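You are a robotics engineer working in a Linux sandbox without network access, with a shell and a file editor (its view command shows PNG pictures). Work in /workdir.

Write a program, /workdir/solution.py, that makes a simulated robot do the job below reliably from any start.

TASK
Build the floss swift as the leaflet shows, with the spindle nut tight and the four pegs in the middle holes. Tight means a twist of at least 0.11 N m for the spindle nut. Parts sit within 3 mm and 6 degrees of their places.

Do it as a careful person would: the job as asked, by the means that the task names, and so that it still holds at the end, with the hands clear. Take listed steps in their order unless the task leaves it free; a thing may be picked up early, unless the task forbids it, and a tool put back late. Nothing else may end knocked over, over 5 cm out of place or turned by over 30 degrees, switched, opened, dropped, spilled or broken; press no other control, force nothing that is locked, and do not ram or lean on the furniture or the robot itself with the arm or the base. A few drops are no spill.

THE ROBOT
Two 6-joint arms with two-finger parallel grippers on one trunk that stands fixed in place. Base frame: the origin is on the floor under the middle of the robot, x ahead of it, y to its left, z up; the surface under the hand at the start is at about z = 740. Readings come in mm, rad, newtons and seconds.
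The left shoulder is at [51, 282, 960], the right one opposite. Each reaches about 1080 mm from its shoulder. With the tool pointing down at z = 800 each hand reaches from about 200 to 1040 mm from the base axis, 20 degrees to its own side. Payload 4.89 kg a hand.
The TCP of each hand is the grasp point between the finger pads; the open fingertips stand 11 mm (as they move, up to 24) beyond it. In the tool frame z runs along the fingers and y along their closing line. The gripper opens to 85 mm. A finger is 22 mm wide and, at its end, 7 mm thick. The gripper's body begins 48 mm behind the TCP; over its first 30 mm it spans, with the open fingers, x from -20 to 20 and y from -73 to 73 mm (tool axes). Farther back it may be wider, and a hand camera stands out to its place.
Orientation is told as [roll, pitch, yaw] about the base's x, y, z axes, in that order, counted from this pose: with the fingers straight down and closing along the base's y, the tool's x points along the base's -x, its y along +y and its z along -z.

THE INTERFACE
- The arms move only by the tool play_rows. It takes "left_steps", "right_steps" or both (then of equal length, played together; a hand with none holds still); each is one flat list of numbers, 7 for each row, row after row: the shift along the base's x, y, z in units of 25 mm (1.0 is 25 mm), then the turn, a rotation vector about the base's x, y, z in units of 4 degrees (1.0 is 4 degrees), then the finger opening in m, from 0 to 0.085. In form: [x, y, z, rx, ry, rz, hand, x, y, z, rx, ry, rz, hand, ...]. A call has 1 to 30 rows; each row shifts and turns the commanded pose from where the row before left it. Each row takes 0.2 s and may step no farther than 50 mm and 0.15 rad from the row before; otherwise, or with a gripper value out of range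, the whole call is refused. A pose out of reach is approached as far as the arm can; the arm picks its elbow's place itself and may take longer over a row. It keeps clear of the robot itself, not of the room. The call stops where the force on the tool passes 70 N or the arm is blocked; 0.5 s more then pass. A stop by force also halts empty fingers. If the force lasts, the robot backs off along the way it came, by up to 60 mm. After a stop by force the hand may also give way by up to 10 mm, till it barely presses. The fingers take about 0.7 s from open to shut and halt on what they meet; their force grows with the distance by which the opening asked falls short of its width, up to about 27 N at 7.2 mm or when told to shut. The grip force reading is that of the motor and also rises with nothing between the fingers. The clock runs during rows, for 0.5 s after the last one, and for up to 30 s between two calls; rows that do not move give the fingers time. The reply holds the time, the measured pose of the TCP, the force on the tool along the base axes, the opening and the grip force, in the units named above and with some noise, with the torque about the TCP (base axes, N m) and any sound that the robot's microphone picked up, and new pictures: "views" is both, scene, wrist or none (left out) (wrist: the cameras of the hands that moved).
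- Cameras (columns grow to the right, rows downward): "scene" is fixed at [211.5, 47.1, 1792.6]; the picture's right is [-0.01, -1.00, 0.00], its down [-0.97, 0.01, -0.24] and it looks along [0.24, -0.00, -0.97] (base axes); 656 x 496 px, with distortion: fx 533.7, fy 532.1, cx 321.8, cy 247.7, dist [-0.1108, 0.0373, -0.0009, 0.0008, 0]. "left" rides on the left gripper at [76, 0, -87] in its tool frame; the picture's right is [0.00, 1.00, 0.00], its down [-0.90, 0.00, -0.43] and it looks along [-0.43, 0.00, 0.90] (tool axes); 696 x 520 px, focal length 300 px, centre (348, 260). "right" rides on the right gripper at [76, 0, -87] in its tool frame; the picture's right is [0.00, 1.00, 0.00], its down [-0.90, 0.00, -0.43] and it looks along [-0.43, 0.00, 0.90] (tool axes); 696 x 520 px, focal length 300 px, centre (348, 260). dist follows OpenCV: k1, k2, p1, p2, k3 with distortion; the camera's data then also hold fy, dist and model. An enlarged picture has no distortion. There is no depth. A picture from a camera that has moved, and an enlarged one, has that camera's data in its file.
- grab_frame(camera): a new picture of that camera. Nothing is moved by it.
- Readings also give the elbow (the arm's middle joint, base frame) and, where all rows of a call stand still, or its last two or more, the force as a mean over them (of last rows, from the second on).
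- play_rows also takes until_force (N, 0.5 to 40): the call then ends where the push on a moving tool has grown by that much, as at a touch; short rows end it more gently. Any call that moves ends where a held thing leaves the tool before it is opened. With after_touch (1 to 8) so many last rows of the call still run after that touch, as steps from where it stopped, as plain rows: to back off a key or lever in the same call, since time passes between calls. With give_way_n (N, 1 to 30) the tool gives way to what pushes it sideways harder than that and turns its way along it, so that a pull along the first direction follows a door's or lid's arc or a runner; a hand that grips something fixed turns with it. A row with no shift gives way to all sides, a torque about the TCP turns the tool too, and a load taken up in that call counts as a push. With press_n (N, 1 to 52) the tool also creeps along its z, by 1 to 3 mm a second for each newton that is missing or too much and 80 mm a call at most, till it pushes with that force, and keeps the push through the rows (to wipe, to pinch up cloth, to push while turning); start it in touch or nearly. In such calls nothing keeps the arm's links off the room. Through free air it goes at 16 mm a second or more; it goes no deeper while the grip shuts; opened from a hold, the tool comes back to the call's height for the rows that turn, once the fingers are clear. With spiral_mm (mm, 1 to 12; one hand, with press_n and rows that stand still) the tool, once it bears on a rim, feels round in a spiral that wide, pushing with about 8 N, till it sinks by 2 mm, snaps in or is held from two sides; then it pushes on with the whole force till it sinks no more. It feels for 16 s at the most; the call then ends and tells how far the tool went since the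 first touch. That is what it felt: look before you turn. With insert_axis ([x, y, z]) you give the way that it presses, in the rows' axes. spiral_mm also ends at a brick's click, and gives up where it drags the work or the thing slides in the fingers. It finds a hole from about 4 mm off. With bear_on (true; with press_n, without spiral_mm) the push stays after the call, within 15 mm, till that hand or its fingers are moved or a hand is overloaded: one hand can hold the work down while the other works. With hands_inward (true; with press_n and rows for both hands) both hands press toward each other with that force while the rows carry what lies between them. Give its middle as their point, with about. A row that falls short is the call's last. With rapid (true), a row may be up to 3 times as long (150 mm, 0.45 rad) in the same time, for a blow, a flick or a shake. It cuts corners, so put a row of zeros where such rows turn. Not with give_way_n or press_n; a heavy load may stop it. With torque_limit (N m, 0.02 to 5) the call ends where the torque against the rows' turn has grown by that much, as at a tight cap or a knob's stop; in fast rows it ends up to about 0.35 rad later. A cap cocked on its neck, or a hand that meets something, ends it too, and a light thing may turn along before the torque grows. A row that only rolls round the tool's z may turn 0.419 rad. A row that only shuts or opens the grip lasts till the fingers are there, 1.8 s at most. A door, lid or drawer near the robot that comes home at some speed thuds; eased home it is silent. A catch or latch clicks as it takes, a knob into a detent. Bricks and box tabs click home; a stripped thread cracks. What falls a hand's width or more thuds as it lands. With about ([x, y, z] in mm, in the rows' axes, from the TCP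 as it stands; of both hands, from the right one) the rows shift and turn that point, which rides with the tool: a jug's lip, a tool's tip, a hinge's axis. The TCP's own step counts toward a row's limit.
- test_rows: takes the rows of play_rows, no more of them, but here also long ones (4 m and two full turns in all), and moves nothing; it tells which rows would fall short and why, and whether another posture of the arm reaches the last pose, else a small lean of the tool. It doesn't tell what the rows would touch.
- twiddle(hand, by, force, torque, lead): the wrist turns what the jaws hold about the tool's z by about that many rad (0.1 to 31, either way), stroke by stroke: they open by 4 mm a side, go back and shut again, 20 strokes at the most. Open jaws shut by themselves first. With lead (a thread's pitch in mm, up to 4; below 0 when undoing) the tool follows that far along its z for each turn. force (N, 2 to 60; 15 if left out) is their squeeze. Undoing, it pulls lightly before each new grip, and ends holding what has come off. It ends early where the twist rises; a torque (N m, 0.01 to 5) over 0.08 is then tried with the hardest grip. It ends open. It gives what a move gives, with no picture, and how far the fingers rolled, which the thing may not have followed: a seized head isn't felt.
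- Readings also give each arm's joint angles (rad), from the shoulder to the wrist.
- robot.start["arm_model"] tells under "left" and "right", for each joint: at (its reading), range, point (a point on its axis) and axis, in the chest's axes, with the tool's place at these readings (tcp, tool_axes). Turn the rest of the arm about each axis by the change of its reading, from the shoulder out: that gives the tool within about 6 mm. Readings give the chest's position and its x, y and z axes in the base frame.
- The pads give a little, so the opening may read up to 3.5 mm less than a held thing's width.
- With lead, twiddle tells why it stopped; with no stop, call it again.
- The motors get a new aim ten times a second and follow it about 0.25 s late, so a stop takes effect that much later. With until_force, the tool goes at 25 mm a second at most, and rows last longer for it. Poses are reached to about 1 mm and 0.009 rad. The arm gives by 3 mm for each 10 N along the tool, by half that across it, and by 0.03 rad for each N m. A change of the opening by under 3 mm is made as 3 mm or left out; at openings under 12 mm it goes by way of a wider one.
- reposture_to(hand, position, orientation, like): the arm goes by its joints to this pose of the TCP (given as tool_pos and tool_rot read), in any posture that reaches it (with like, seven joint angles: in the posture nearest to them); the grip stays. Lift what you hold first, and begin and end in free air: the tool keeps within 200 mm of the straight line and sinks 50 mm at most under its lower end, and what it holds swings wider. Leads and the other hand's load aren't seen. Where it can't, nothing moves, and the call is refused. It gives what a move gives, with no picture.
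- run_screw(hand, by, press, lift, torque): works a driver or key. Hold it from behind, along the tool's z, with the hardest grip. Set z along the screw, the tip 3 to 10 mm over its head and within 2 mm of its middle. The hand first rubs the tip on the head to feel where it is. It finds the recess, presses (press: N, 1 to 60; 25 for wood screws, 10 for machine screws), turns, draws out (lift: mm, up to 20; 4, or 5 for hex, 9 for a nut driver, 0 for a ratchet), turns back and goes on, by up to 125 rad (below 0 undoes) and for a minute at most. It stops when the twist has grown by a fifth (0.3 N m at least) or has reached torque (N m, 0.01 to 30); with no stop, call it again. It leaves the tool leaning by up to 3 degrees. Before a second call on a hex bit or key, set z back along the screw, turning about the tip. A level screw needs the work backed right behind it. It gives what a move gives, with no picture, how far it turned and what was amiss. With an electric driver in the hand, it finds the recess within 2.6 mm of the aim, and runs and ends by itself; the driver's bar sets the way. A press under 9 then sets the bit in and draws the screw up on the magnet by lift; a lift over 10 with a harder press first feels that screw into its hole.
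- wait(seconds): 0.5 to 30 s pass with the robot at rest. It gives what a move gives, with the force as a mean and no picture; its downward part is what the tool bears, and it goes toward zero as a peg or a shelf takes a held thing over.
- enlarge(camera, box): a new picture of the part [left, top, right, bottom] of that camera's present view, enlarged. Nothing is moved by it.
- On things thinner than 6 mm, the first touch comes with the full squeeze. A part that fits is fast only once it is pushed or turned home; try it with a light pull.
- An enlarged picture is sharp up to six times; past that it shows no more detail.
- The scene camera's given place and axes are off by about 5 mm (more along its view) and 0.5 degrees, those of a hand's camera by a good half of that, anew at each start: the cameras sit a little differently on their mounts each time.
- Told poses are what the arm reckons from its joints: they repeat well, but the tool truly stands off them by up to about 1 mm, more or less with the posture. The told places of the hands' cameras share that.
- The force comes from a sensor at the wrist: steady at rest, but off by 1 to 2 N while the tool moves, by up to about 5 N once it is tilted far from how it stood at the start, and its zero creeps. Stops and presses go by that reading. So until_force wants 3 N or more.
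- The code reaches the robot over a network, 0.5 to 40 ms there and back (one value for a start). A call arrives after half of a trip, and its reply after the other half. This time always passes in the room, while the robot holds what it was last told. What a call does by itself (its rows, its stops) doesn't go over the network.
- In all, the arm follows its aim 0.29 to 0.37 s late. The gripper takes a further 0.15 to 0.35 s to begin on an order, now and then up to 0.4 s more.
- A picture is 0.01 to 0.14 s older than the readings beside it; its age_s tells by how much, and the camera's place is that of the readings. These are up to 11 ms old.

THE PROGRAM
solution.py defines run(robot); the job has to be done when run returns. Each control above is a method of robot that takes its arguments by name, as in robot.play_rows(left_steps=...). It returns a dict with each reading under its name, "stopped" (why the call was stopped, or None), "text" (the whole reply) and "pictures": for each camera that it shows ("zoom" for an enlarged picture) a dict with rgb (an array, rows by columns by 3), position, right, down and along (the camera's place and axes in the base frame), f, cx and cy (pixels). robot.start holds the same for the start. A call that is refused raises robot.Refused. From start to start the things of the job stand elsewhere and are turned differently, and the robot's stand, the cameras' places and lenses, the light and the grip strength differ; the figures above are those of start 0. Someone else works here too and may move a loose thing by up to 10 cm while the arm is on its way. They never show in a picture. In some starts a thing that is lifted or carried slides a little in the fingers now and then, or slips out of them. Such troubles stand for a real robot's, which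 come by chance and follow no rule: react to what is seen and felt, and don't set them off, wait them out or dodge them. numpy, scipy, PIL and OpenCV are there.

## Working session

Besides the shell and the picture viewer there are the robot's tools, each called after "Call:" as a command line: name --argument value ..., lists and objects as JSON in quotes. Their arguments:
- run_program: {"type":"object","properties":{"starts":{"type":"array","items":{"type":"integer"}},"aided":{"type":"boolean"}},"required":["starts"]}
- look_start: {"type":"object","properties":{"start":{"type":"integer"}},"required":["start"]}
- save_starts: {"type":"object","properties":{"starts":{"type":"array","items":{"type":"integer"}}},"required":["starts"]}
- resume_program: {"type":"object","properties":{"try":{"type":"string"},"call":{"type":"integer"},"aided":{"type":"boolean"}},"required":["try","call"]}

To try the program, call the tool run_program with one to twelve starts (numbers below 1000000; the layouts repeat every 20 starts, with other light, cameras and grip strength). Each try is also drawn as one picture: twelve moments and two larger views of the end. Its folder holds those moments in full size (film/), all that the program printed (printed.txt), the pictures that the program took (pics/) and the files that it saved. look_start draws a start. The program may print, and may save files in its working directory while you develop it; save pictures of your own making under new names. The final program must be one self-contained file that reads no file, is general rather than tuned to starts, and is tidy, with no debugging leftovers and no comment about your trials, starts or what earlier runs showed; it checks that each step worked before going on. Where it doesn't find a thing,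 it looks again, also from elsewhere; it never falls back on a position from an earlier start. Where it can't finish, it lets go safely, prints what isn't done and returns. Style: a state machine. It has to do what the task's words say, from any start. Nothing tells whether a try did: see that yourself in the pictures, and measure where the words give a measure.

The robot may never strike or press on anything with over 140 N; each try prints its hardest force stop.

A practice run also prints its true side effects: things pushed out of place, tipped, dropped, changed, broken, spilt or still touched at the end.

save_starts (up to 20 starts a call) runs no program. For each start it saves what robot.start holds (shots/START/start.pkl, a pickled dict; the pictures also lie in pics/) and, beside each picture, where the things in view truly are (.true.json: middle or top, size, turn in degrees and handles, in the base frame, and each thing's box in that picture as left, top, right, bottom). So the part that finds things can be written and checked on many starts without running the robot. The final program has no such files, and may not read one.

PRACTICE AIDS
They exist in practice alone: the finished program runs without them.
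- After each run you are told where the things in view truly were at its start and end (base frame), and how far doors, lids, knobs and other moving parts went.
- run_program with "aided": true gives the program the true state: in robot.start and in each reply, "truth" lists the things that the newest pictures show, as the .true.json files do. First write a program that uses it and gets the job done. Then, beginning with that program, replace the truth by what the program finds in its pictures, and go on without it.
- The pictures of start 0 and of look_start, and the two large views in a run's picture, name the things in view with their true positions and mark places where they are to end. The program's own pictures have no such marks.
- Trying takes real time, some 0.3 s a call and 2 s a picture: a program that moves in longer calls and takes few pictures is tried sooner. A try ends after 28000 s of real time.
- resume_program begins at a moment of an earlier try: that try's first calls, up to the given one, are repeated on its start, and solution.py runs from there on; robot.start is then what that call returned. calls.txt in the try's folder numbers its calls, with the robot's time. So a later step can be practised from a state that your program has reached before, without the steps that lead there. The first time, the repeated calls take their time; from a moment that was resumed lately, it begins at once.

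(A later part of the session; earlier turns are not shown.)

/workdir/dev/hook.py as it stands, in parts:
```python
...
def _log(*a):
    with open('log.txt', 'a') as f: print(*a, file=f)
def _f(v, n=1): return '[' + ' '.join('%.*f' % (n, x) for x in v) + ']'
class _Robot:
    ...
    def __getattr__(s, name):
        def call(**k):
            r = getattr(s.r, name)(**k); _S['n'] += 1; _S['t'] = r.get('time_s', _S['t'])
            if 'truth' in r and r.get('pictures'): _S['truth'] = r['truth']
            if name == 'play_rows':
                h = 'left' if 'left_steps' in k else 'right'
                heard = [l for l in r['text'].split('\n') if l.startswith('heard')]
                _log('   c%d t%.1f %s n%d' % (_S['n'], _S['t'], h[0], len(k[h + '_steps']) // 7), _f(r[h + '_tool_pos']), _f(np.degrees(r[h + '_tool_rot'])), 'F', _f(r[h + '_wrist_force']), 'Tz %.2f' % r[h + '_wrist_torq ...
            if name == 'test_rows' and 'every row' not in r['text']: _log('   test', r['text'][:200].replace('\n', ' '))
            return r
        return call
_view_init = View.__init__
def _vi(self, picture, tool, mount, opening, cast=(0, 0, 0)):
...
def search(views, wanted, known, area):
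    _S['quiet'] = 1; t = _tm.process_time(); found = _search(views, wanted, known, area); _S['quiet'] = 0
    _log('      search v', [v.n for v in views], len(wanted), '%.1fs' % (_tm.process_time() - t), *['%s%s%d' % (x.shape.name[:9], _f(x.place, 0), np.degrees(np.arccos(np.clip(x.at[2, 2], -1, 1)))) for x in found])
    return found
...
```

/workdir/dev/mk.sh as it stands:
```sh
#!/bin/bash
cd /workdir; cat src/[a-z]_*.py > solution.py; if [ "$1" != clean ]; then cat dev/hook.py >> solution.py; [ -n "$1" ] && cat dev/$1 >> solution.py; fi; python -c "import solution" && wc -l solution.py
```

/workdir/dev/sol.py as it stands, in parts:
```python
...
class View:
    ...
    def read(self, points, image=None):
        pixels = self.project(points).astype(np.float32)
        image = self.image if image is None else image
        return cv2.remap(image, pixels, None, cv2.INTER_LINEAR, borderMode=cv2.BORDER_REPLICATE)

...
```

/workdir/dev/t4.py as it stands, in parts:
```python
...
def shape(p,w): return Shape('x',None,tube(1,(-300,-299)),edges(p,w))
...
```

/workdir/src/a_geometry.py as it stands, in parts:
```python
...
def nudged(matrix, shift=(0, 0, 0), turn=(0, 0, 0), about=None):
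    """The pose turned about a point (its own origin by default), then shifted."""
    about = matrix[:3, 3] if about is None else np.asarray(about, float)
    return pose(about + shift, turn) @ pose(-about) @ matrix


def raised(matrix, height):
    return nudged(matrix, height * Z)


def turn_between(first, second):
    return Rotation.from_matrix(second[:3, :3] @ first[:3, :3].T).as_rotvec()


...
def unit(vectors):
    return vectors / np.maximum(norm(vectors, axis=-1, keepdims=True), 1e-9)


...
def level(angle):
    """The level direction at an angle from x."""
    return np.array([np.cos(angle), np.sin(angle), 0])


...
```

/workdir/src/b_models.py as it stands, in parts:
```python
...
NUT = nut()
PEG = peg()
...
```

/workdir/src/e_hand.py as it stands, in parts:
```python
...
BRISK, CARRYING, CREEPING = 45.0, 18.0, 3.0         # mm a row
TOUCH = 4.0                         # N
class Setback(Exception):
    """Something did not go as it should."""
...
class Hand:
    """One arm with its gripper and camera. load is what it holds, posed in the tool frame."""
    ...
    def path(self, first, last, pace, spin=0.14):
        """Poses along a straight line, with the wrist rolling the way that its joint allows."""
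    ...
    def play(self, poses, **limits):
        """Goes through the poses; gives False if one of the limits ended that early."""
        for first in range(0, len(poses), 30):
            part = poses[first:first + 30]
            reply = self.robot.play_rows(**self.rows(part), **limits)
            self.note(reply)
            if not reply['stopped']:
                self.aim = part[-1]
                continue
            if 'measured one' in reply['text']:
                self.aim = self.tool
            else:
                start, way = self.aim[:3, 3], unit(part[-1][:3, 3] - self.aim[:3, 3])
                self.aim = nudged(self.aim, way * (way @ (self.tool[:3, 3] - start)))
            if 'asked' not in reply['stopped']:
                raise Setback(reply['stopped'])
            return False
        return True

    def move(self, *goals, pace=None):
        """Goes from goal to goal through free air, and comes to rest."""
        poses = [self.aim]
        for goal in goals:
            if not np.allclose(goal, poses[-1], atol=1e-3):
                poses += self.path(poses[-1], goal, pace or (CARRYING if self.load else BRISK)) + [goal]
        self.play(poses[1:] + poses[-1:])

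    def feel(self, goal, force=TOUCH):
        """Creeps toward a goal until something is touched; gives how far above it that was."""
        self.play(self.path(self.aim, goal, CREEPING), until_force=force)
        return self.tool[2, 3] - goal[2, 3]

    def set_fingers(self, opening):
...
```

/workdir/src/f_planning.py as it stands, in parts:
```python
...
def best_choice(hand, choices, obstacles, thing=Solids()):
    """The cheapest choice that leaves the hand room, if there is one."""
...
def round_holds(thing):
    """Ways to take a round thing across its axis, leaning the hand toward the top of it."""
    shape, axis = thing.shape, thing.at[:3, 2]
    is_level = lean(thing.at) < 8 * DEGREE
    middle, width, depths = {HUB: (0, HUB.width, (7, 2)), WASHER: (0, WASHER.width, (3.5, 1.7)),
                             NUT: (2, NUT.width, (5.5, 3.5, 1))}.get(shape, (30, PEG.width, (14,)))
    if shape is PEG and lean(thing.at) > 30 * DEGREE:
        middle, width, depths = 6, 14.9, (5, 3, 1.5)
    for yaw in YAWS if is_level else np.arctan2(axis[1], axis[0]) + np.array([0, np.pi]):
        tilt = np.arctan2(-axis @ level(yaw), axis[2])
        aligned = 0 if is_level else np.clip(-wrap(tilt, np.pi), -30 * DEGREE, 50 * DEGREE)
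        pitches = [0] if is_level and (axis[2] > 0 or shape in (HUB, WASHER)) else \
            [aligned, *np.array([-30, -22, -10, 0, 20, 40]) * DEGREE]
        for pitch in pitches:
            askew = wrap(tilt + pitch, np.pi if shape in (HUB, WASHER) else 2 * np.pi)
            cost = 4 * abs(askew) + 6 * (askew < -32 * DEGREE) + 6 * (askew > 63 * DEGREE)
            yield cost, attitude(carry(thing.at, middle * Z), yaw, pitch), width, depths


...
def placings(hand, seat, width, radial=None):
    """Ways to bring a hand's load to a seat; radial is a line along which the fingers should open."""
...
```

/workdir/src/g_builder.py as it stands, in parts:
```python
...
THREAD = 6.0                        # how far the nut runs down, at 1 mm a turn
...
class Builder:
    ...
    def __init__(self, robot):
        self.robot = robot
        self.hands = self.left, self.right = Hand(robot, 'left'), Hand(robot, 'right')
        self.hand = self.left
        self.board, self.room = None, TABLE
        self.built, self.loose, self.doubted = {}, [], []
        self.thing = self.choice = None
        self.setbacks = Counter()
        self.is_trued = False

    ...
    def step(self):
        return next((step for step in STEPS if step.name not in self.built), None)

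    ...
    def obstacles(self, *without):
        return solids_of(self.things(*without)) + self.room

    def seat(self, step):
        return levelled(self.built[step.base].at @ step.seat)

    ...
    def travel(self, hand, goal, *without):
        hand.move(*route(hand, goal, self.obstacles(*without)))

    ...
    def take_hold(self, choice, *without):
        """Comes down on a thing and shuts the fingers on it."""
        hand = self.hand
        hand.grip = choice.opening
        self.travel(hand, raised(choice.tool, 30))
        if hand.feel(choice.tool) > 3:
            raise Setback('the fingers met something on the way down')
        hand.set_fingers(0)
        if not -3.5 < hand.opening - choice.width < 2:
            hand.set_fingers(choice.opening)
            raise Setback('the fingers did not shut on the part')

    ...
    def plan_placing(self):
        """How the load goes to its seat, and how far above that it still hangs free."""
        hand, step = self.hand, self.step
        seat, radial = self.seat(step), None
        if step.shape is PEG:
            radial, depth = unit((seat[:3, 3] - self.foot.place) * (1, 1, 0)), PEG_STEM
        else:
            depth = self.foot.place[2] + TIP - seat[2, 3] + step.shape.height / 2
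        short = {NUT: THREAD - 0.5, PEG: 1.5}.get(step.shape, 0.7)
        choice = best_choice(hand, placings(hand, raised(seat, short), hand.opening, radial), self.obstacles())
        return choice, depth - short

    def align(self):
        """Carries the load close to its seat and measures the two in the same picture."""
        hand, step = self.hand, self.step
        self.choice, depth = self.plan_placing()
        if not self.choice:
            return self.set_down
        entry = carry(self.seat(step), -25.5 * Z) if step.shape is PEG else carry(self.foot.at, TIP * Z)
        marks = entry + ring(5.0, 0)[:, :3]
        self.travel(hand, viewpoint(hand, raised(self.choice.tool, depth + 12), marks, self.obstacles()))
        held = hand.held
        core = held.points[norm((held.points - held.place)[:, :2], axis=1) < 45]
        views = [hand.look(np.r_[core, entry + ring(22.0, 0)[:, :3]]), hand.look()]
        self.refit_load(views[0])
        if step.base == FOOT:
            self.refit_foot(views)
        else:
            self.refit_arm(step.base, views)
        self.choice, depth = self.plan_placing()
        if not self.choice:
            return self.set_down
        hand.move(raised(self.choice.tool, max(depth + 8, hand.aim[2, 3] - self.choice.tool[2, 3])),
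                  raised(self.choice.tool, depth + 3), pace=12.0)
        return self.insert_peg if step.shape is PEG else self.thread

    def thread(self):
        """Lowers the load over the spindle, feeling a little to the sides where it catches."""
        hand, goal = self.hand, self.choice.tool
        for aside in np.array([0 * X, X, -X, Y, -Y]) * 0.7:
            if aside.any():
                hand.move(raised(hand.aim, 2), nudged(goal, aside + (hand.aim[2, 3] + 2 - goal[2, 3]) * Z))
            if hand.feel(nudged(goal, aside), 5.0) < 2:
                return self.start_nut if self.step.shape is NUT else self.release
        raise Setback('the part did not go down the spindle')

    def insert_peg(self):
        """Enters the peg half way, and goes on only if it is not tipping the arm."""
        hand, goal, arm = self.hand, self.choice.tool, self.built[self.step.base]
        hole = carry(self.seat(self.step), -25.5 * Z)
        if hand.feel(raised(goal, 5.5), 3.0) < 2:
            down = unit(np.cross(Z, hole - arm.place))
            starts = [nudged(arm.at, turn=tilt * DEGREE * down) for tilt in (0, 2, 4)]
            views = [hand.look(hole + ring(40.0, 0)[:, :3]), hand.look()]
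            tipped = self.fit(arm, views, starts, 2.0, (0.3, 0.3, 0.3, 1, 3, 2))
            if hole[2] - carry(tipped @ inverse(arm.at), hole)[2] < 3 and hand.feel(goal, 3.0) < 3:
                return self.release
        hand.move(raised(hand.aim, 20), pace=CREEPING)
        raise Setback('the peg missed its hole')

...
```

```bash
cd /workdir; head -90 runs/019_start1/log.txt | cut -c1-220
```

```text
LOCATE (cross foot) c0 t0 wall 0
   c1 t2.3 l n8 [500.0 220.3 1100.3] [0.0 0.0 0.1] F [0.2 -0.6 0.3] Tz 0.01 o 85.3 g 0.1 
   c2 t4.7 r n9 [499.5 -180.4 1100.1] [-0.2 -0.1 0.1] F [0.3 0.0 0.2] Tz 0.00 o 85.3 g 0.0 
      search v [7, 8] 1 0.9s board[496 -145 757]0
      search v [7, 8] 1 0.8s board[496 -145 757]0
SURVEY (cross foot) c8 t5 wall 10
   c9 t8.3 l n1 [500.2 219.9 1100.2] [0.0 0.0 0.0] F [0.3 -0.3 0.1] Tz 0.01 o 85.3 g 0.1 
   c10 t10.0 l n5 [459.7 269.9 1019.7] [0.0 0.0 0.1] F [0.6 -0.1 0.8] Tz 0.02 o 85.3 g 0.0 
   c11 t10.8 r n1 [499.6 -180.6 1100.1] [-0.2 -0.1 0.1] F [0.0 -0.5 0.4] Tz 0.00 o 85.3 g 0.0 
   c12 t12.3 r n4 [459.5 -171.0 1019.7] [-0.2 -0.1 0.1] F [-0.2 0.0 0.2] Tz -0.01 o 85.3 g 0.0 
      search v [13, 14] 1 0.7s spindle f[500 50 758]0
      search v [13, 14] 11 4.8s cross foo[495 245 758]179 arm[503 380 757]179 arm[503 316 757]0 hub[467 -317 764]0 washer[491 -226 763]27 washer[571 -226 761]2 spindle n[392 -347 746]3 peg[405 -146 794]0 peg[466 -145 790
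CHOOSE (cross foot) c14 t12 wall 25
   c15 t20.0 r n7 [414.1 -380.5 1039.9] [-0.2 0.0 0.1] F [0.0 -0.3 0.4] Tz 0.01 o 85.3 g 0.0 
APPROACH (cross foot) c15 t20 wall 29
   c16 t22.2 l n8 [535.3 200.2 816.6] [0.0 0.0 0.0] F [0.2 0.3 0.6] Tz 0.02 o 62.4 g 0.1 
      m1 cross foot v [17] merit 0.84 seen 92 [495.6 245.7 757.3] tilt [-0.1 -0.1] dn yaw -0.1 d [0.4 0.6 -0.4] err [0.6 0.7 -0.7] 0.03s
      choice ('cost 0.0 room 5.0', '[531.6 245.7 773.4]', 'yaw 0 pitch 0 open 62') 0.03s
   c19 t23.8 l n4 [531.6 246.1 811.0] [0.0 0.0 0.1] F [0.1 0.2 0.0] Tz 0.00 o 62.4 g 0.1 
      m2 cross foot v [17, 20] merit 0.90 seen 196 [495.4 245.6 757.7] tilt [-0.2 0.0] dn yaw -0.0 d [-0.2 -0.1 0.4] err [0.4 0.6 -0.3] 0.09s
      choice ('cost 0.0 room 5.0', '[531.4 245.6 773.7]', 'yaw 0 pitch 0 open 62') 0.02s
PICK (cross foot) c21 t24 wall 34
   c22 t25.7 l n5 [531.7 245.7 803.6] [0.0 0.0 0.0] F [-0.1 0.3 0.9] Tz 0.01 o 62.4 g 0.1 
   c23 t28.5 l n11 [531.6 245.9 773.9] [0.0 0.0 0.0] F [0.3 0.1 0.5] Tz 0.01 o 62.4 g 0.0 until_force 
   c24 t30.4 l n1 [531.6 245.9 773.9] [0.0 -0.1 0.0] F [0.7 0.2 1.7] Tz -0.02 o 39.9 g 38.0 
   c25 t31.7 l n6 [531.6 245.8 798.6] [0.0 -0.1 0.0] F [0.3 0.2 -0.2] Tz 0.00 o 0.0 g 22.1 STOP stopped in row 5 (left hand): the held thing left the tool; the comman
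SETBACK stopped in row 5 (left hand): the held thing left the tool; the commanded pose is now the measured one
RECOVER (cross foot) c25 t32 wall 43
   c26 t32.7 l n2 [531.7 245.8 798.7] [0.0 0.0 0.0] F [0.3 0.1 0.1] Tz -0.02 o 0.0 g 30.1 
   c27 t35.2 l n9 [531.2 245.7 914.6] [0.0 0.0 0.0] F [0.4 0.3 0.1] Tz 0.01 o 0.0 g 30.9 
SURVEY (cross foot) c27 t35 wall 47
   c28 t37.0 l n1 [531.2 245.7 914.5] [0.0 0.0 0.0] F [-0.1 0.3 0.4] Tz 0.02 o 84.8 g 0.1 
   c29 t38.7 l n5 [459.9 269.9 1019.8] [0.0 0.0 0.1] F [0.3 0.2 -0.2] Tz 0.00 o 84.8 g 0.1 
   c30 t39.5 r n1 [414.4 -380.2 1039.8] [-0.2 0.0 0.1] F [-0.2 0.6 -0.3] Tz -0.01 o 85.3 g 0.0 
   c31 t41.6 r n7 [459.3 -169.8 1019.5] [-0.3 -0.1 0.1] F [-0.8 -0.1 0.6] Tz 0.01 o 85.3 g 0.0 
      m3 spindle foot v [32, 33] merit 0.87 seen 491 [500.7 49.3 757.5] tilt [-0.0 0.0] up yaw 90.0 d [0.6 -0.9 -0.3] err [0.7 -0.7 -0.5] 0.13s
      search v [32, 33] 11 4.1s cross foo[496 245 758]179 arm[503 380 757]179 arm[503 315 757]0 hub[467 -317 764]0 washer[491 -226 762]14 washer[572 -226 760]2 spindle n[392 -346 750]25 peg[406 -146 792]0 peg[466 -146 79
CHOOSE (cross foot) c33 t42 wall 57
   c34 t47.9 r n7 [414.4 -380.1 1039.9] [-0.2 0.0 0.1] F [-0.6 0.3 -0.3] Tz -0.01 o 85.3 g 0.0 
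APPROACH (cross foot) c34 t48 wall 61
   c35 t50.2 l n8 [536.0 199.6 816.9] [0.0 0.0 0.0] F [0.3 0.6 0.5] Tz 0.00 o 61.9 g 0.1 
      m4 cross foot v [36] merit 0.84 seen 93 [495.8 245.9 757.3] tilt [-0.2 -0.2] dn yaw -0.0 d [-0.0 1.2 -0.4] err [0.8 0.9 -0.7] 0.04s
      choice ('cost 0.0 room 5.0', '[531.7 246.0 773.4]', 'yaw 0 pitch 0 open 62') 0.02s
   c38 t51.8 l n4 [532.2 245.4 811.2] [0.0 0.0 0.0] F [0.5 0.3 0.3] Tz 0.01 o 61.9 g 0.1 
      m5 cross foot v [36, 39] merit 0.90 seen 210 [495.7 245.8 757.7] tilt [-0.1 -0.0] dn yaw 0.0 d [-0.1 -0.1 0.4] err [0.7 0.8 -0.3] 0.12s
      choice ('cost 0.0 room 5.0', '[531.6 245.8 773.6]', 'yaw 0 pitch 0 open 62') 0.02s
PICK (cross foot) c40 t52 wall 65
   c41 t53.6 l n5 [532.0 245.3 803.9] [0.0 0.0 0.0] F [0.1 0.1 0.7] Tz 0.02 o 61.9 g 0.0 
   c42 t56.5 l n11 [531.7 245.5 774.2] [0.0 0.0 0.0] F [0.4 0.2 0.4] Tz 0.02 o 61.9 g 0.1 until_force 
   c43 t58.5 l n1 [531.7 245.5 774.3] [0.0 0.0 0.0] F [0.3 -0.1 1.7] Tz -0.01 o 39.9 g 37.6 
   c44 t60.4 l n6 [531.7 245.4 798.6] [0.0 0.0 0.0] F [-0.2 0.4 -1.0] Tz 0.00 o 39.9 g 37.5 
ALIGN (cross foot) c44 t60 wall 76
      choice ('cost 0.0 room 5.0', '[536.7 49.2 774.8]', 'yaw 0 pitch 0 open 52') 0.02s
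   c46 t64.7 l n18 [537.4 10.7 869.7] [0.0 0.0 0.0] F [0.1 0.6 -0.7] Tz 0.00 o 39.9 g 38.0 
      m6 cross foot v [47] merit 0.74 seen 51 [501.1 10.8 853.1] tilt [-0.2 0.2] dn yaw -0.2 d [-0.3 0.1 0.1] err [0.1 -0.2 0.1] 0.06s
      m7 spindle foot v [47, 48] merit 0.89 seen 358 [500.7 50.7 757.4] tilt [-0.0 -0.0] up yaw 89.9 d [0.1 1.5 -0.1] err [0.7 0.7 -0.6] 0.15s
      choice ('cost 0.0 room 5.0', '[537.0 50.6 774.8]', 'yaw 0 pitch 0 open 52') 0.02s
   c50 t67.3 l n8 [537.8 50.2 860.7] [0.4 -0.1 0.0] F [0.2 0.3 -0.6] Tz 0.00 o 39.9 g 37.6 
THREAD (cross foot) c50 t67 wall 87
   c51 t69.7 l n29 [538.2 50.1 840.3] [0.4 0.0 0.0] F [0.6 0.0 0.5] Tz 0.03 o 39.9 g 37.2 until_force STOP stopped in row 9 (left hand): the force on the tool changed by as much
   c52 t71.3 l n5 [538.0 50.1 842.0] [0.4 -0.1 0.0] F [0.7 0.1 -0.5] Tz 0.01 o 39.9 g 37.9 
   c53 t72.4 l n23 [538.4 50.2 840.4] [0.4 0.0 0.0] F [-0.2 0.5 0.7] Tz 0.02 o 39.9 g 37.7 until_force STOP stopped in row 3 (left hand): the force on the tool changed by as much
   c54 t74.0 l n5 [537.6 50.1 842.8] [0.4 -0.1 0.0] F [0.2 0.1 -0.7] Tz 0.00 o 39.9 g 37.5 
   c55 t75.2 l n23 [537.7 50.3 839.9] [0.4 0.0 0.0] F [0.3 0.4 0.8] Tz 0.01 o 39.9 g 37.6 until_force STOP stopped in row 3 (left hand): the force on the tool changed by as much
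   c56 t76.8 l n5 [537.7 51.1 842.6] [0.4 -0.1 0.0] F [0.3 0.3 -0.2] Tz 0.00 o 39.9 g 37.4 
   c57 t78.0 l n23 [537.6 51.1 839.9] [0.4 0.0 0.0] F [-0.3 0.6 1.0] Tz -0.01 o 39.9 g 37.3 until_force STOP stopped in row 3 (left hand): the force on the tool changed by as much
   c58 t79.6 l n5 [537.8 49.1 841.9] [0.4 -0.1 0.0] F [0.3 0.4 -0.8] Tz 0.00 o 39.9 g 37.7 
   c59 t80.7 l n23 [537.7 49.3 839.8] [0.4 0.0 0.0] F [0.7 0.6 0.8] Tz 0.01 o 39.9 g 37.1 until_force STOP stopped in row 3 (left hand): the force on the tool changed by as much
SETBACK the part did not go down the spindle
RECOVER (cross foot) c59 t81 wall 116
   c60 t81.8 l n2 [537.6 49.3 839.8] [0.4 0.0 0.0] F [0.6 0.4 0.7] Tz 0.00 o 39.9 g 37.4 
   c61 t83.8 l n7 [537.8 49.4 916.0] [0.4 -0.1 0.0] F [0.0 0.5 -0.5] Tz 0.01 o 39.9 g 37.7 
SURVEY (cross foot) c61 t84 wall 122
   c62 t84.7 l n1 [537.8 49.4 915.8] [0.4 -0.1 0.0] F [0.0 0.6 -0.3] Tz 0.01 o 39.9 g 37.8 
   c63 t88.7 l n17 [461.2 269.4 1020.7] [0.1 0.1 0.0] F [0.2 0.2 -0.5] Tz 0.00 o 39.9 g 37.2 
   c64 t89.6 r n1 [414.5 -380.0 1039.9] [-0.2 0.0 0.1] F [-0.1 0.1 0.0] Tz 0.00 o 85.3 g 0.0 
   c65 t91.6 r n7 [459.2 -169.8 1020.0] [-0.3 -0.1 0.1] F [-0.3 -0.3 0.4] Tz 0.00 o 85.3 g 0.0 
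      m8 spindle foot v [66, 67] merit 0.84 seen 552 [500.3 49.2 757.8] tilt [-0.0 -0.0] up yaw 90.0 d [-0.4 -1.5 0.4] err [0.3 -0.8 -0.2] 0.16s
      search v [66, 67] 10 4.0s arm[503 380 757]179 hub[467 -317 764]0 washer[491 -226 762]16 washer[572 -226 760]2 spindle n[392 -346 750]26 peg[406 -146 794]0 peg[466 -146 790]0 peg[586 -145 791]1 peg[526 -146 792]0
CHOOSE (cross foot) c67 t92 wall 137
   c68 t97.9 r n7 [414.0 -380.0 1039.6] [-0.2 0.0 0.1] F [-0.6 0.4 0.2] Tz 0.02 o 85.3 g 0.0 
ALIGN (cross foot) c68 t98 wall 145
      choice ('cost 0.0 room 5.0', '[536.6 49.2 775.2]', 'yaw 0 pitch 0 open 52') 0.01s
   c70 t102.6 l n20 [538.4 10.7 871.1] [0.2 -0.3 0.0] F [0.1 0.6 -0.5] Tz 0.02 o 39.9 g 37.6 
      m9 cross foot v [71] merit 0.74 seen 50 [502.4 10.8 854.9] tilt [-0.3 -0.2] dn yaw -0.0 d [0.3 -0.1 0.5] err [0.4 -0.2 -0.1] 0.06s
      m10 spindle foot v [71, 72] merit 0.89 seen 357 [500.7 50.6 757.4] tilt [-0.1 -0.0] up yaw 89.9 d [0.4 1.4 -0.4] err [0.7 0.6 -0.6] 0.14s
      choice ('cost 0.0 room 5.0', '[536.7 50.4 774.2]', 'yaw 0 pitch 0 open 52') 0.02s
   c74 t105.2 l n8 [538.8 49.9 861.3] [0.2 -0.3 0.0] F [0.6 -0.1 -0.3] Tz 0.01 o 39.9 g 38.1 
THREAD (cross foot) c74 t105 wall 157
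   c75 t107.1 l n29 [538.8 49.9 848.7] [0.2 -0.2 0.0] F [0.1 0.4 0.1] Tz 0.01 o 39.9 g 37.5 until_force STOP stopped in row 6 (left hand): the force on the tool changed by as much
```

```bash
cd /workdir; ls runs/019_start1 | head -8; sed -n 48,56p runs/019_start1/calls.txt | cut -c1-400; grep -n "SETBACK" -B12 runs/019_start6/log.txt | head -30 | cut -c1-200; grep -A3 "^THREAD" runs/019_start[69]/log.txt | cut -c1-170; grep -B2 "^THREAD" runs/019_start[69]/log.txt | cut -c1-170
```

```text
calls.txt
film
film.png
log.txt
m001.pkl
m002.pkl
m003.pkl
m004.pkl
48 64.8 s grab_frame
49 65.1 s test_rows
50 67.3 s play_rows
51 69.7 s play_rows
52 71.3 s play_rows
53 72.4 s play_rows
54 74.0 s play_rows
55 75.2 s play_rows
56 76.8 s play_rows
6-SURVEY (cross foot) c8 t5 wall 10
7-   c9 t8.9 l n1 [499.8 219.7 1100.1] [-0.1 0.0 0.1] F [0.5 -0.5 0.0] Tz 0.00 o 85.2 g 0.0 
8-   c10 t10.6 l n5 [510.3 169.6 1020.0] [0.0 0.0 0.1] F [-0.6 -0.2 0.3] Tz 0.02 o 85.2 g 0.1 
9-   c11 t11.6 r n1 [499.6 -180.4 1099.9] [0.0 0.0 0.0] F [0.3 0.0 -0.1] Tz -0.01 o 85.2 g 0.1 
10-   c12 t13.3 r n5 [509.8 -270.5 1019.6] [0.0 0.0 0.0] F [0.1 -0.4 0.7] Tz 0.01 o 85.2 g 0.1 
11-      search v [13, 14] 1 0.7s spindle f[551 -50 758]0
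12-      search v [13, 14] 11 4.5s cross foo[545 145 758]179 arm[553 281 757]179 arm[553 216 757]0 hub[502 -386 764]0 washer[542 -325 758]3 washer[622 -325 759]1 spindle n[414 -442 746]5 peg[455 -245 
13-CHOOSE (cross foot) c14 t13 wall 23
14-   c15 t20.7 r n7 [465.0 -480.1 1039.3] [0.0 0.0 0.0] F [-0.8 -0.4 0.2] Tz 0.01 o 85.2 g 0.1 
15-APPROACH (cross foot) c15 t21 wall 28
16-   c16 t23.1 l n8 [585.3 100.3 816.8] [0.0 0.0 0.1] F [-0.8 0.2 0.2] Tz 0.00 o 62.4 g 0.1 
17-      m1 cross foot v [17] merit 0.32 seen 91 [537.7 139.0 758.2] tilt [6.0 -0.6] dn yaw 0.7 d [-7.6 -6.2 0.2] err [37.7 41.0 0.2] 0.03s
18:SETBACK the cross foot is not where it was expected
--
90-      choice ('cost 0.2 room 5.0', '[540.6 -324.7 781.9]', 'yaw 0 pitch 0 open 52') 0.06s
91-   c76 t120.7 r n4 [538.8 -325.6 819.9] [0.0 0.0 0.1] F [0.9 0.4 0.4] Tz 0.01 o 53.5 g 0.1 
92-      m14 washer v [74, 77] merit 0.89 seen 158 [541.0 -325.0 759.5] tilt [0.4 -0.3] up yaw 1.6 d [0.4 -0.3 -2.4] err [1.0 -0.0 -0.5] 0.94s
93-      choice ('cost 0.0 room 5.0', '[541.0 -325.0 779.5]', 'yaw 0 pitch 0 open 52') 0.05s
94-PICK (lower washer) c78 t121 wall 162
95-   c79 t123.2 r n3 [539.3 -326.0 809.2] [0.0 0.0 0.1] F [0.7 -0.9 -0.2] Tz 0.00 o 53.5 g 0.1 
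96-   c80 t126.1 r n11 [539.1 -325.9 779.5] [0.0 0.0 0.1] F [-0.1 -0.6 1.1] Tz 0.01 o 53.5 g 0.1 until_force 
97-   c81 t128.5 r n1 [539.0 -325.9 779.4] [0.0 0.0 0.1] F [-0.2 -0.3 0.9] Tz 0.01 o 30.0 g 37.2 
98-   c82 t130.5 r n6 [539.4 -326.0 804.3] [0.0 0.0 0.1] F [0.0 -0.4 -0.6] Tz -0.01 o 30.0 g 36.7 
99-ALIGN (lower washer) c82 t130 wall 174
100-      choice None 0.03s
101-SET_DOWN (lower washer) c82 t130 wall 174
102:SETBACK the part is held askew
--
106-SURVEY (lower washer) c84 t134 wall 179
107-   c85 t135.7 l n1 [465.0 380.9 1041.1] [0.2 0.1 0.0] F [0.5 -0.3 -0.3] Tz -0.01 o 85.2 g 0.1 
runs/019_start6/log.txt:THREAD (cross foot) c45 t68 wall 83
runs/019_start6/log.txt-   c46 t70.9 l n29 [586.6 -48.7 842.0] [0.2 0.0 0.0] F [-0.3 0.2 0.3] Tz 0.01 o 40.1 g 36.2 until_force STOP stopped in row 10 (left hand): the fo
runs/019_start6/log.txt-   c47 t72.6 l n5 [587.3 -49.4 844.0] [0.2 0.0 0.0] F [0.0 0.4 -0.8] Tz 0.02 o 40.1 g 37.7 
runs/019_start6/log.txt-   c48 t78.1 l n23 [587.2 -48.8 776.9] [0.2 0.0 0.1] F [-0.4 0.3 -0.6] Tz 0.03 o 40.1 g 37.4 until_force 
--
runs/019_start6/log.txt:THREAD (hub) c68 t107 wall 139
runs/019_start6/log.txt-   c69 t112.7 r n23 [549.2 -50.2 797.3] [0.4 0.2 1.0] F [1.5 0.5 0.6] Tz 0.01 o 40.1 g 36.3 until_force 
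runs/019_start6/log.txt-RELEASE (hub) c69 t113 wall 150
runs/019_start6/log.txt-   c70 t114.0 r n1 [549.2 -50.2 797.3] [0.4 0.2 1.0] F [1.4 0.1 0.8] Tz 0.01 o 53.5 g 0.1 
--
runs/019_start9/log.txt:THREAD (cross foot) c31 t40 wall 55
runs/019_start9/log.txt-   c32 t46.4 l n29 [487.2 49.7 781.4] [0.0 0.0 0.2] F [0.4 0.0 -0.7] Tz 0.00 o 40.1 g 24.9 until_force STOP stopped in row 29 (left hand): the for
runs/019_start9/log.txt-   c33 t48.1 l n5 [487.1 49.8 783.2] [0.0 0.0 0.2] F [0.3 -0.3 -0.6] Tz -0.01 o 40.1 g 25.0 
runs/019_start9/log.txt-   c34 t49.4 l n3 [487.3 49.8 774.6] [0.0 0.0 0.2] F [0.3 -0.3 -0.4] Tz 0.00 o 40.1 g 24.6 until_force 
--
runs/019_start9/log.txt:THREAD (hub) c54 t79 wall 108
runs/019_start9/log.txt-   c55 t84.1 r n23 [450.4 49.7 798.0] [-0.2 -0.2 0.0] F [-0.4 0.4 2.3] Tz 0.02 o 40.1 g 24.7 until_force 
runs/019_start9/log.txt-RELEASE (hub) c55 t84 wall 120
runs/019_start9/log.txt-   c56 t85.4 r n1 [450.2 49.6 796.8] [-0.2 -0.2 0.0] F [-0.3 0.4 0.6] Tz 0.02 o 52.8 g 0.1 
runs/019_start6/log.txt-      choice ('cost -0.0 room 4.9', '[586.6 -49.6 776.5]', 'yaw 0 pitch 0 open 53') 0.02s
runs/019_start6/log.txt-   c45 t68.4 l n8 [586.5 -48.4 863.8] [0.2 0.0 0.0] F [0.2 0.8 -0.4] Tz 0.01 o 40.1 g 36.3 
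runs/019_start6/log.txt:THREAD (cross foot) c45 t68 wall 83
--
runs/019_start6/log.txt-      choice ('cost 0.0 room 5.0', '[550.8 -49.2 797.3]', 'yaw 1 pitch 0 open 53') 0.02s
runs/019_start6/log.txt-   c68 t107.3 r n7 [549.6 -49.6 866.3] [0.3 0.2 1.0] F [0.4 0.2 -0.7] Tz 0.00 o 40.1 g 36.5 
runs/019_start6/log.txt:THREAD (hub) c68 t107 wall 139
--
runs/019_start9/log.txt-      choice ('cost 0.0 room 5.0', '[486.3 50.8 774.7]', 'yaw 0 pitch 0 open 53') 0.01s
runs/019_start9/log.txt-   c31 t40.1 l n8 [486.5 49.4 861.1] [0.0 0.0 0.2] F [0.1 -0.2 -0.3] Tz 0.02 o 40.1 g 24.8 
runs/019_start9/log.txt:THREAD (cross foot) c31 t40 wall 55
--
runs/019_start9/log.txt-      choice ('cost 0.0 room 5.0', '[450.8 49.2 797.8]', 'yaw 0 pitch 0 open 53') 0.02s
runs/019_start9/log.txt-   c54 t78.8 r n7 [450.0 49.7 865.7] [-0.3 -0.2 0.0] F [0.5 0.9 0.5] Tz 0.01 o 40.1 g 24.3 
runs/019_start9/log.txt:THREAD (hub) c54 t79 wall 108
```

```bash
cd /workdir; python - <<'E'
import re
def sub(f,a,b):
    s=open(f).read(); assert s.count(a)==1,(f,a,s.count(a)); open(f,'w').write(s.replace(a,b))
f='src/e_hand.py'
sub(f,'''            if not reply['stopped']:
                self.aim = part[-1]
                continue
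            if 'measured one' in reply['text']:
                self.aim = self.tool
            else:
                start, way = self.aim[:3, 3], unit(part[-1][:3, 3] - self.aim[:3, 3])
                self.aim = nudged(self.aim, way * (way @ (self.tool[:3, 3] - start)))
            if 'asked' not in reply['stopped']:
                raise Setback(reply['stopped'])
            return False
        return True
''','''            self.aim = self.tool if reply['stopped'] else part[-1]
            if reply['stopped']:
                if 'asked' not in reply['stopped']:
                    raise Setback(reply['stopped'])
                return False
        return True
''')
sub(f,'''        self.play(poses[1:] + poses[-1:])

    def feel(self, goal, force=TOUCH):
        """Creeps toward a goal until something is touched; gives how far above it that was."""
        self.play(self.path(self.aim, goal, CREEPING), until_force=force)
        return self.tool[2, 3] - goal[2, 3]
''','''        self.play(poses[1:])

    def feel(self, goal, halts=(), force=TOUCH):
        """Creeps down to a goal until something is touched; gives how far above it that was.

        It halts at some heights over the goal, to make up for what the arm is off by.
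        """
        for height in (*(halt for halt in halts if halt > 0), 0):
            self.aim, over = self.tool, raised(goal, self.tool[2, 3] - goal[2, 3])
            poses = self.path(self.aim, over, CREEPING) + self.path(over, raised(goal, height), CREEPING)
            if not self.play(poses, until_force=force):
                break
        return self.tool[2, 3] - goal[2, 3]
''')
sub('src/f_planning.py','(3.5, 1.7))','(2.5, 1.2))')
f='src/g_builder.py'
sub(f,'''        self.travel(hand, raised(choice.tool, 30))
        if hand.feel(choice.tool) > 3:''','''        self.travel(hand, raised(choice.tool, 30))
        if hand.feel(choice.tool, (14,)) > 3:''')
sub(f,'''        short = {NUT: THREAD - 0.5, PEG: 1.5}.get(step.shape, 0.7)
        choice = best_choice(hand, placings(hand, raised(seat, short), hand.opening, radial), self.obstacles())
        return choice, depth - short
''','''        for short in {NUT: [THREAD - 0.5], PEG: [1.5]}.get(step.shape, [0.7, 1.7, 3.0]):
            choice = best_choice(hand, placings(hand, raised(seat, short), hand.opening, radial), self.obstacles())
            if choice:
                break
        self.choice, self.depth = choice, depth - short
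''')
sub(f,'''        self.choice, depth = self.plan_placing()
        if not self.choice:
            return self.set_down
        entry''','''        self.plan_placing()
        if not self.choice:
            return self.set_down
        entry''')
sub(f,'raised(self.choice.tool, depth + 12)','raised(self.choice.tool, self.depth + 12)')
sub(f,'''        self.choice, depth = self.plan_placing()
        if not self.choice:
            return self.set_down
        hand.move(raised(self.choice.tool, max(depth + 8, hand.aim[2, 3] - self.choice.tool[2, 3])),
                  raised(self.choice.tool, depth + 3), pace=12.0)
''','''        self.plan_placing()
        if not self.choice:
            return self.set_down
        hand.move(raised(self.choice.tool, max(self.depth + 8, hand.aim[2, 3] - self.choice.tool[2, 3])), pace=12.0)
''')
sub(f,'''        for aside in np.array([0 * X, X, -X, Y, -Y]) * 0.7:
            if aside.any():
                hand.move(raised(hand.aim, 2), nudged(goal, aside + (hand.aim[2, 3] + 2 - goal[2, 3]) * Z))
            if hand.feel(nudged(goal, aside), 5.0) < 2:
                return self.start_nut if self.step.shape is NUT else self.release
''','''        entry = self.depth - self.step.shape.height / 2 * (self.seat(self.step)[2, 2] < 0)
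        halts = entry + np.array([3, 1, -4, -7.5] if self.step.shape is not NUT else [4, 2, 0.7])
        for count in range(12):
            left = hand.feel(nudged(goal, 0.45 * np.sqrt(count) * level(2.4 * count)), halts)
            if left < 1.8:
                return self.start_nut if self.step.shape is NUT else self.release
            hand.move(raised(hand.aim, 2))
            halts = [left + 1.5]
''')
sub(f,"hand.feel(raised(goal, 5.5), 3.0) < 2:","hand.feel(raised(goal, 5.5), self.depth - 5.5 + np.array([4, 2.5, 1.2]), 3.0) < 2:")
sub(f,"hand.feel(goal, 3.0) < 3:","hand.feel(goal, force=3.0) < 3:")
sub(f,"self.thing = self.choice = None","self.thing = self.choice = self.depth = None")
f='dev/hook.py'
sub(f,'''_view_init = View''','''_play = Hand.play
def _pl(self, poses, **k):
    r = _play(self, poses, **k)
    if poses and r: _log('        e', _f(self.tool[:3, 3] - poses[-1][:3, 3]), _f(np.degrees(turn_between(poses[-1], self.tool))))
    return r
Hand.play = _pl
_view_init = View''')
sub(f,"'STOP ' + r['stopped'][:70]","'STOP ' + (r['stopped'][11:17] if 'asked' in r['stopped'] else r['stopped'][:90])")
E
cat > dev/lg.py <<'E'
#!/usr/bin/env python
# lg.py run_start from to  : compact log between call numbers
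import sys,re,glob
f=sorted(glob.glob('/workdir/runs/%s*/log.txt'%sys.argv[1]) if '_' not in sys.argv[1] else ['/workdir/runs/%s_start%s/log.txt'%tuple(sys.argv[1].split('_'))])[0]
a=int(sys.argv[2]) if len(sys.argv)>2 else 0; b=int(sys.argv[3]) if len(sys.argv)>3 else 1e9
t=open(f).read().replace('\n        e',' e'); c=0
for l in t.split('\n'):
    m=re.search(r'\bc(\d+) ',l)
    if m: c=int(m.group(1))
    if a<=c<=b:
        l=re.sub(r' +',' ',l).replace('until_force','uf').replace('[0.0 0.0 0.0]','[]').replace('-0.0','0').replace('.0 ',' ').replace('.0]',']')
        print(l[:230])
E
chmod +x dev/lg.py; dev/mk.sh
```

```text
1536 solution.py
```

Call:
run_program --starts '[0,1,5]' --aided true

```text
start 0: the program ran to its end; ended at 634 s after 525 calls; force stops 0; side effects: none; picture: runs/020_start0/film.png
truly, at the start (base frame, mm): cross foot middle [495.0, 295.0, 758.0], turned 0.0 degrees; wooden hub middle [538.0, -267.0, 764.0], turned -32.0 degrees; nylon washer middle [490.0, -175.0, 760.0], turned -90.0 degrees; nylon washer middle [570.0, -175.0, 760.0], turned -90.0 degrees; swift arm middle [503.0, 365.0, 757.0], turned 0.0 degrees; swift arm middle [503.0, 430.0, 757.0], turned 0.0 degrees; swift peg middle [405.0, -95.0, 790.0], turned -90.0 degrees; swift peg middle [465.0, -95.0, 790.0], turned -90.0 degrees; swift peg middle [525.0, -95.0, 790.0], turned -90.0 degrees; swift peg middle [585.0, -95.0, 790.0], turned -90.0 degrees; spindle nut middle [391.0, -141.0, 756.0], turned -129.0 degrees; teal t-shirt middle [915.0, -456.0, 768.0], its own corners (two of the hem, then the upper outer ends) [[852.0, -438.0, 742.0], [881.0, -525.0, 742.0], [911.0, -552.0, 741.0], [871.0, -374.0, 741.0]], the middle of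 its top edge [1015.0, -477.0, 742.0], 20% lying open; spindle foot middle [500.0, 100.0, 791.0], turned -90.0 degrees; floss swift board middle [495.0, 100.0, 752.0], turned -90.0 degrees; swift leaflet middle [819.0, 166.0, 873.0], turned -85.0 degrees; folded teal t-shirt middle [540.0, -625.0, 771.0], turned -89.0 degrees
truly, at the end (base frame, mm): cross foot middle [501.0, 100.0, 758.0], turned 3.0 degrees; wooden hub middle [501.0, 101.0, 782.0], turned -34.0 degrees; nylon washer middle [501.0, 101.0, 820.0], turned -87.0 degrees; swift arm middle [502.0, 101.0, 810.0], turned 94.0 degrees; swift arm middle [501.0, 101.0, 810.0], turned 4.0 degrees; swift peg middle [403.0, 94.0, 843.0], turned -168.0 degrees; swift peg middle [495.0, 199.0, 843.0], turned -87.0 degrees; swift peg middle [509.0, 4.0, 843.0], turned -78.0 degrees; swift peg middle [599.0, 108.0, 843.0], turned -177.0 degrees; spindle nut middle [501.0, 101.0, 831.0], turned 179.0 degrees; folded teal t-shirt middle [540.0, -625.0, 771.0], turned -89.0 degrees; folded teal t-shirt middle [550.0, -621.0, 750.0], turned -91.0 degrees
third peg: the peg missed its hole
second peg: the second peg is not seated
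second peg: the second peg is not seated
second peg: the second peg is not seated
second peg: the peg missed its hole
The floss swift is built.

start 1: the program ran to its end; ended at 605 s after 443 calls; force stops 0; side effects: swift peg1 on the floor; swift peg3 on the floor; swift peg4 is still touched; picture: runs/020_start1/film.png
truly, at the start (base frame, mm): cross foot middle [495.0, 245.0, 758.0], turned 0.0 degrees; wooden hub middle [466.0, -316.0, 764.0], turned -82.0 degrees; nylon washer middle [490.0, -225.0, 760.0], turned -90.0 degrees; nylon washer middle [570.0, -225.0, 760.0], turned -90.0 degrees; swift arm middle [503.0, 315.0, 757.0], turned 0.0 degrees; swift arm middle [503.0, 380.0, 757.0], turned 0.0 degrees; swift peg middle [405.0, -145.0, 790.0], turned -90.0 degrees; swift peg middle [465.0, -145.0, 790.0], turned -90.0 degrees; swift peg middle [525.0, -145.0, 790.0], turned -90.0 degrees; swift peg middle [585.0, -145.0, 790.0], turned -90.0 degrees; spindle nut middle [391.0, -345.0, 747.0], turned 63.0 degrees; spindle foot middle [500.0, 50.0, 791.0], turned -90.0 degrees; floss swift board middle [495.0, 50.0, 752.0], turned -90.0 degrees; swift leaflet middle [815.0, 101.0, 873.0], turned -76.0 degrees; folded teal t-shirt middle [540.0, -674.0, 771.0], turned -89.0 degrees; folded teal t-shirt middle [550.0, -670.0, 750.0], turned -91.0 degrees
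truly, at the end (base frame, mm): cross foot middle [497.0, 45.0, 758.0], turned -1.0 degrees; wooden hub middle [497.0, 45.0, 782.0], turned -82.0 degrees; nylon washer middle [497.0, 45.0, 820.0], turned 2.0 degrees; swift arm middle [497.0, 45.0, 810.0], turned -78.0 degrees; swift arm middle [497.0, 45.0, 810.0], turned 12.0 degrees; swift peg middle [581.0, 86.0, 766.0], turned -33.0 degrees; swift peg middle [496.0, 144.0, 928.0], turned -100.0 degrees; spindle nut middle [497.0, 45.0, 831.0], turned 140.0 degrees; spindle foot middle [497.0, 45.0, 791.0], turned -91.0 degrees; floss swift board middle [495.0, 50.0, 752.0], turned -90.0 degrees; swift leaflet middle [815.0, 101.0, 873.0], turned -76.0 degrees
fourth peg: the peg missed its hole
fourth peg: the peg is not seen in the hand
fourth peg: the peg is not seen in the hand
fourth peg: the peg is not seen in the hand
fourth peg: the peg is not seen in the hand
fourth peg: the peg is not seen in the hand
fourth peg: the peg is not seen in the hand
fourth peg: the arm is not where it was expected
Not done: fourth peg

start 5: the program ran to its end; ended at 422 s after 291 calls; force stops 0; side effects: none; picture: runs/020_start5/film.png
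truly, at the start (base frame, mm): cross foot middle [595.0, 295.0, 758.0], turned 0.0 degrees; wooden hub middle [465.0, -155.0, 764.0], turned -143.0 degrees; nylon washer middle [590.0, -175.0, 760.0], turned -90.0 degrees; nylon washer middle [670.0, -175.0, 760.0], turned -90.0 degrees; swift arm middle [603.0, 365.0, 757.0], turned 0.0 degrees; swift arm middle [603.0, 430.0, 757.0], turned 0.0 degrees; swift peg middle [505.0, -95.0, 790.0], turned -90.0 degrees; swift peg middle [565.0, -95.0, 790.0], turned -90.0 degrees; swift peg middle [625.0, -95.0, 790.0], turned -90.0 degrees; swift peg middle [685.0, -95.0, 790.0], turned -90.0 degrees; spindle nut middle [455.0, -277.0, 751.0], turned 6.0 degrees; spindle foot middle [600.0, 100.0, 791.0], turned -90.0 degrees; floss swift board middle [595.0, 100.0, 752.0], turned -90.0 degrees
truly, at the end (base frame, mm): cross foot middle [600.0, 100.0, 758.0], turned 1.0 degrees; wooden hub middle [600.0, 100.0, 782.0], turned -144.0 degrees; nylon washer middle [600.0, 100.0, 820.0], turned -90.0 degrees; swift arm middle [601.0, 100.0, 810.0], turned -91.0 degrees; swift arm middle [600.0, 100.0, 810.0], turned -1.0 degrees; swift peg middle [505.0, -95.0, 790.0], turned -90.0 degrees; swift peg middle [565.0, -95.0, 790.0], turned -90.0 degrees; swift peg middle [625.0, -95.0, 790.0], turned -90.0 degrees; swift peg middle [685.0, -95.0, 790.0], turned -90.0 degrees; spindle nut middle [600.0, 100.0, 831.0], turned 101.0 degrees; spindle foot middle [600.0, 100.0, 791.0], turned -90.0 degrees; floss swift board middle [595.0, 100.0, 752.0], turned -90.0 degrees; swift leaflet middle [926.0, 78.0, 873.0], turned -93.0 degrees
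first peg: the spindle foot is not where it was expected
first peg: the spindle foot is not where it was expected
first peg: the spindle foot is not where it was expected
first peg: the spindle foot is not where it was expected
first peg: the spindle foot is not where it was expected
first peg: the spindle foot is not where it was expected
first peg: the spindle foot is not where it was expected
first peg: the spindle foot is not where it was expected
Not done: first peg, second peg, third peg, fourth peg
```

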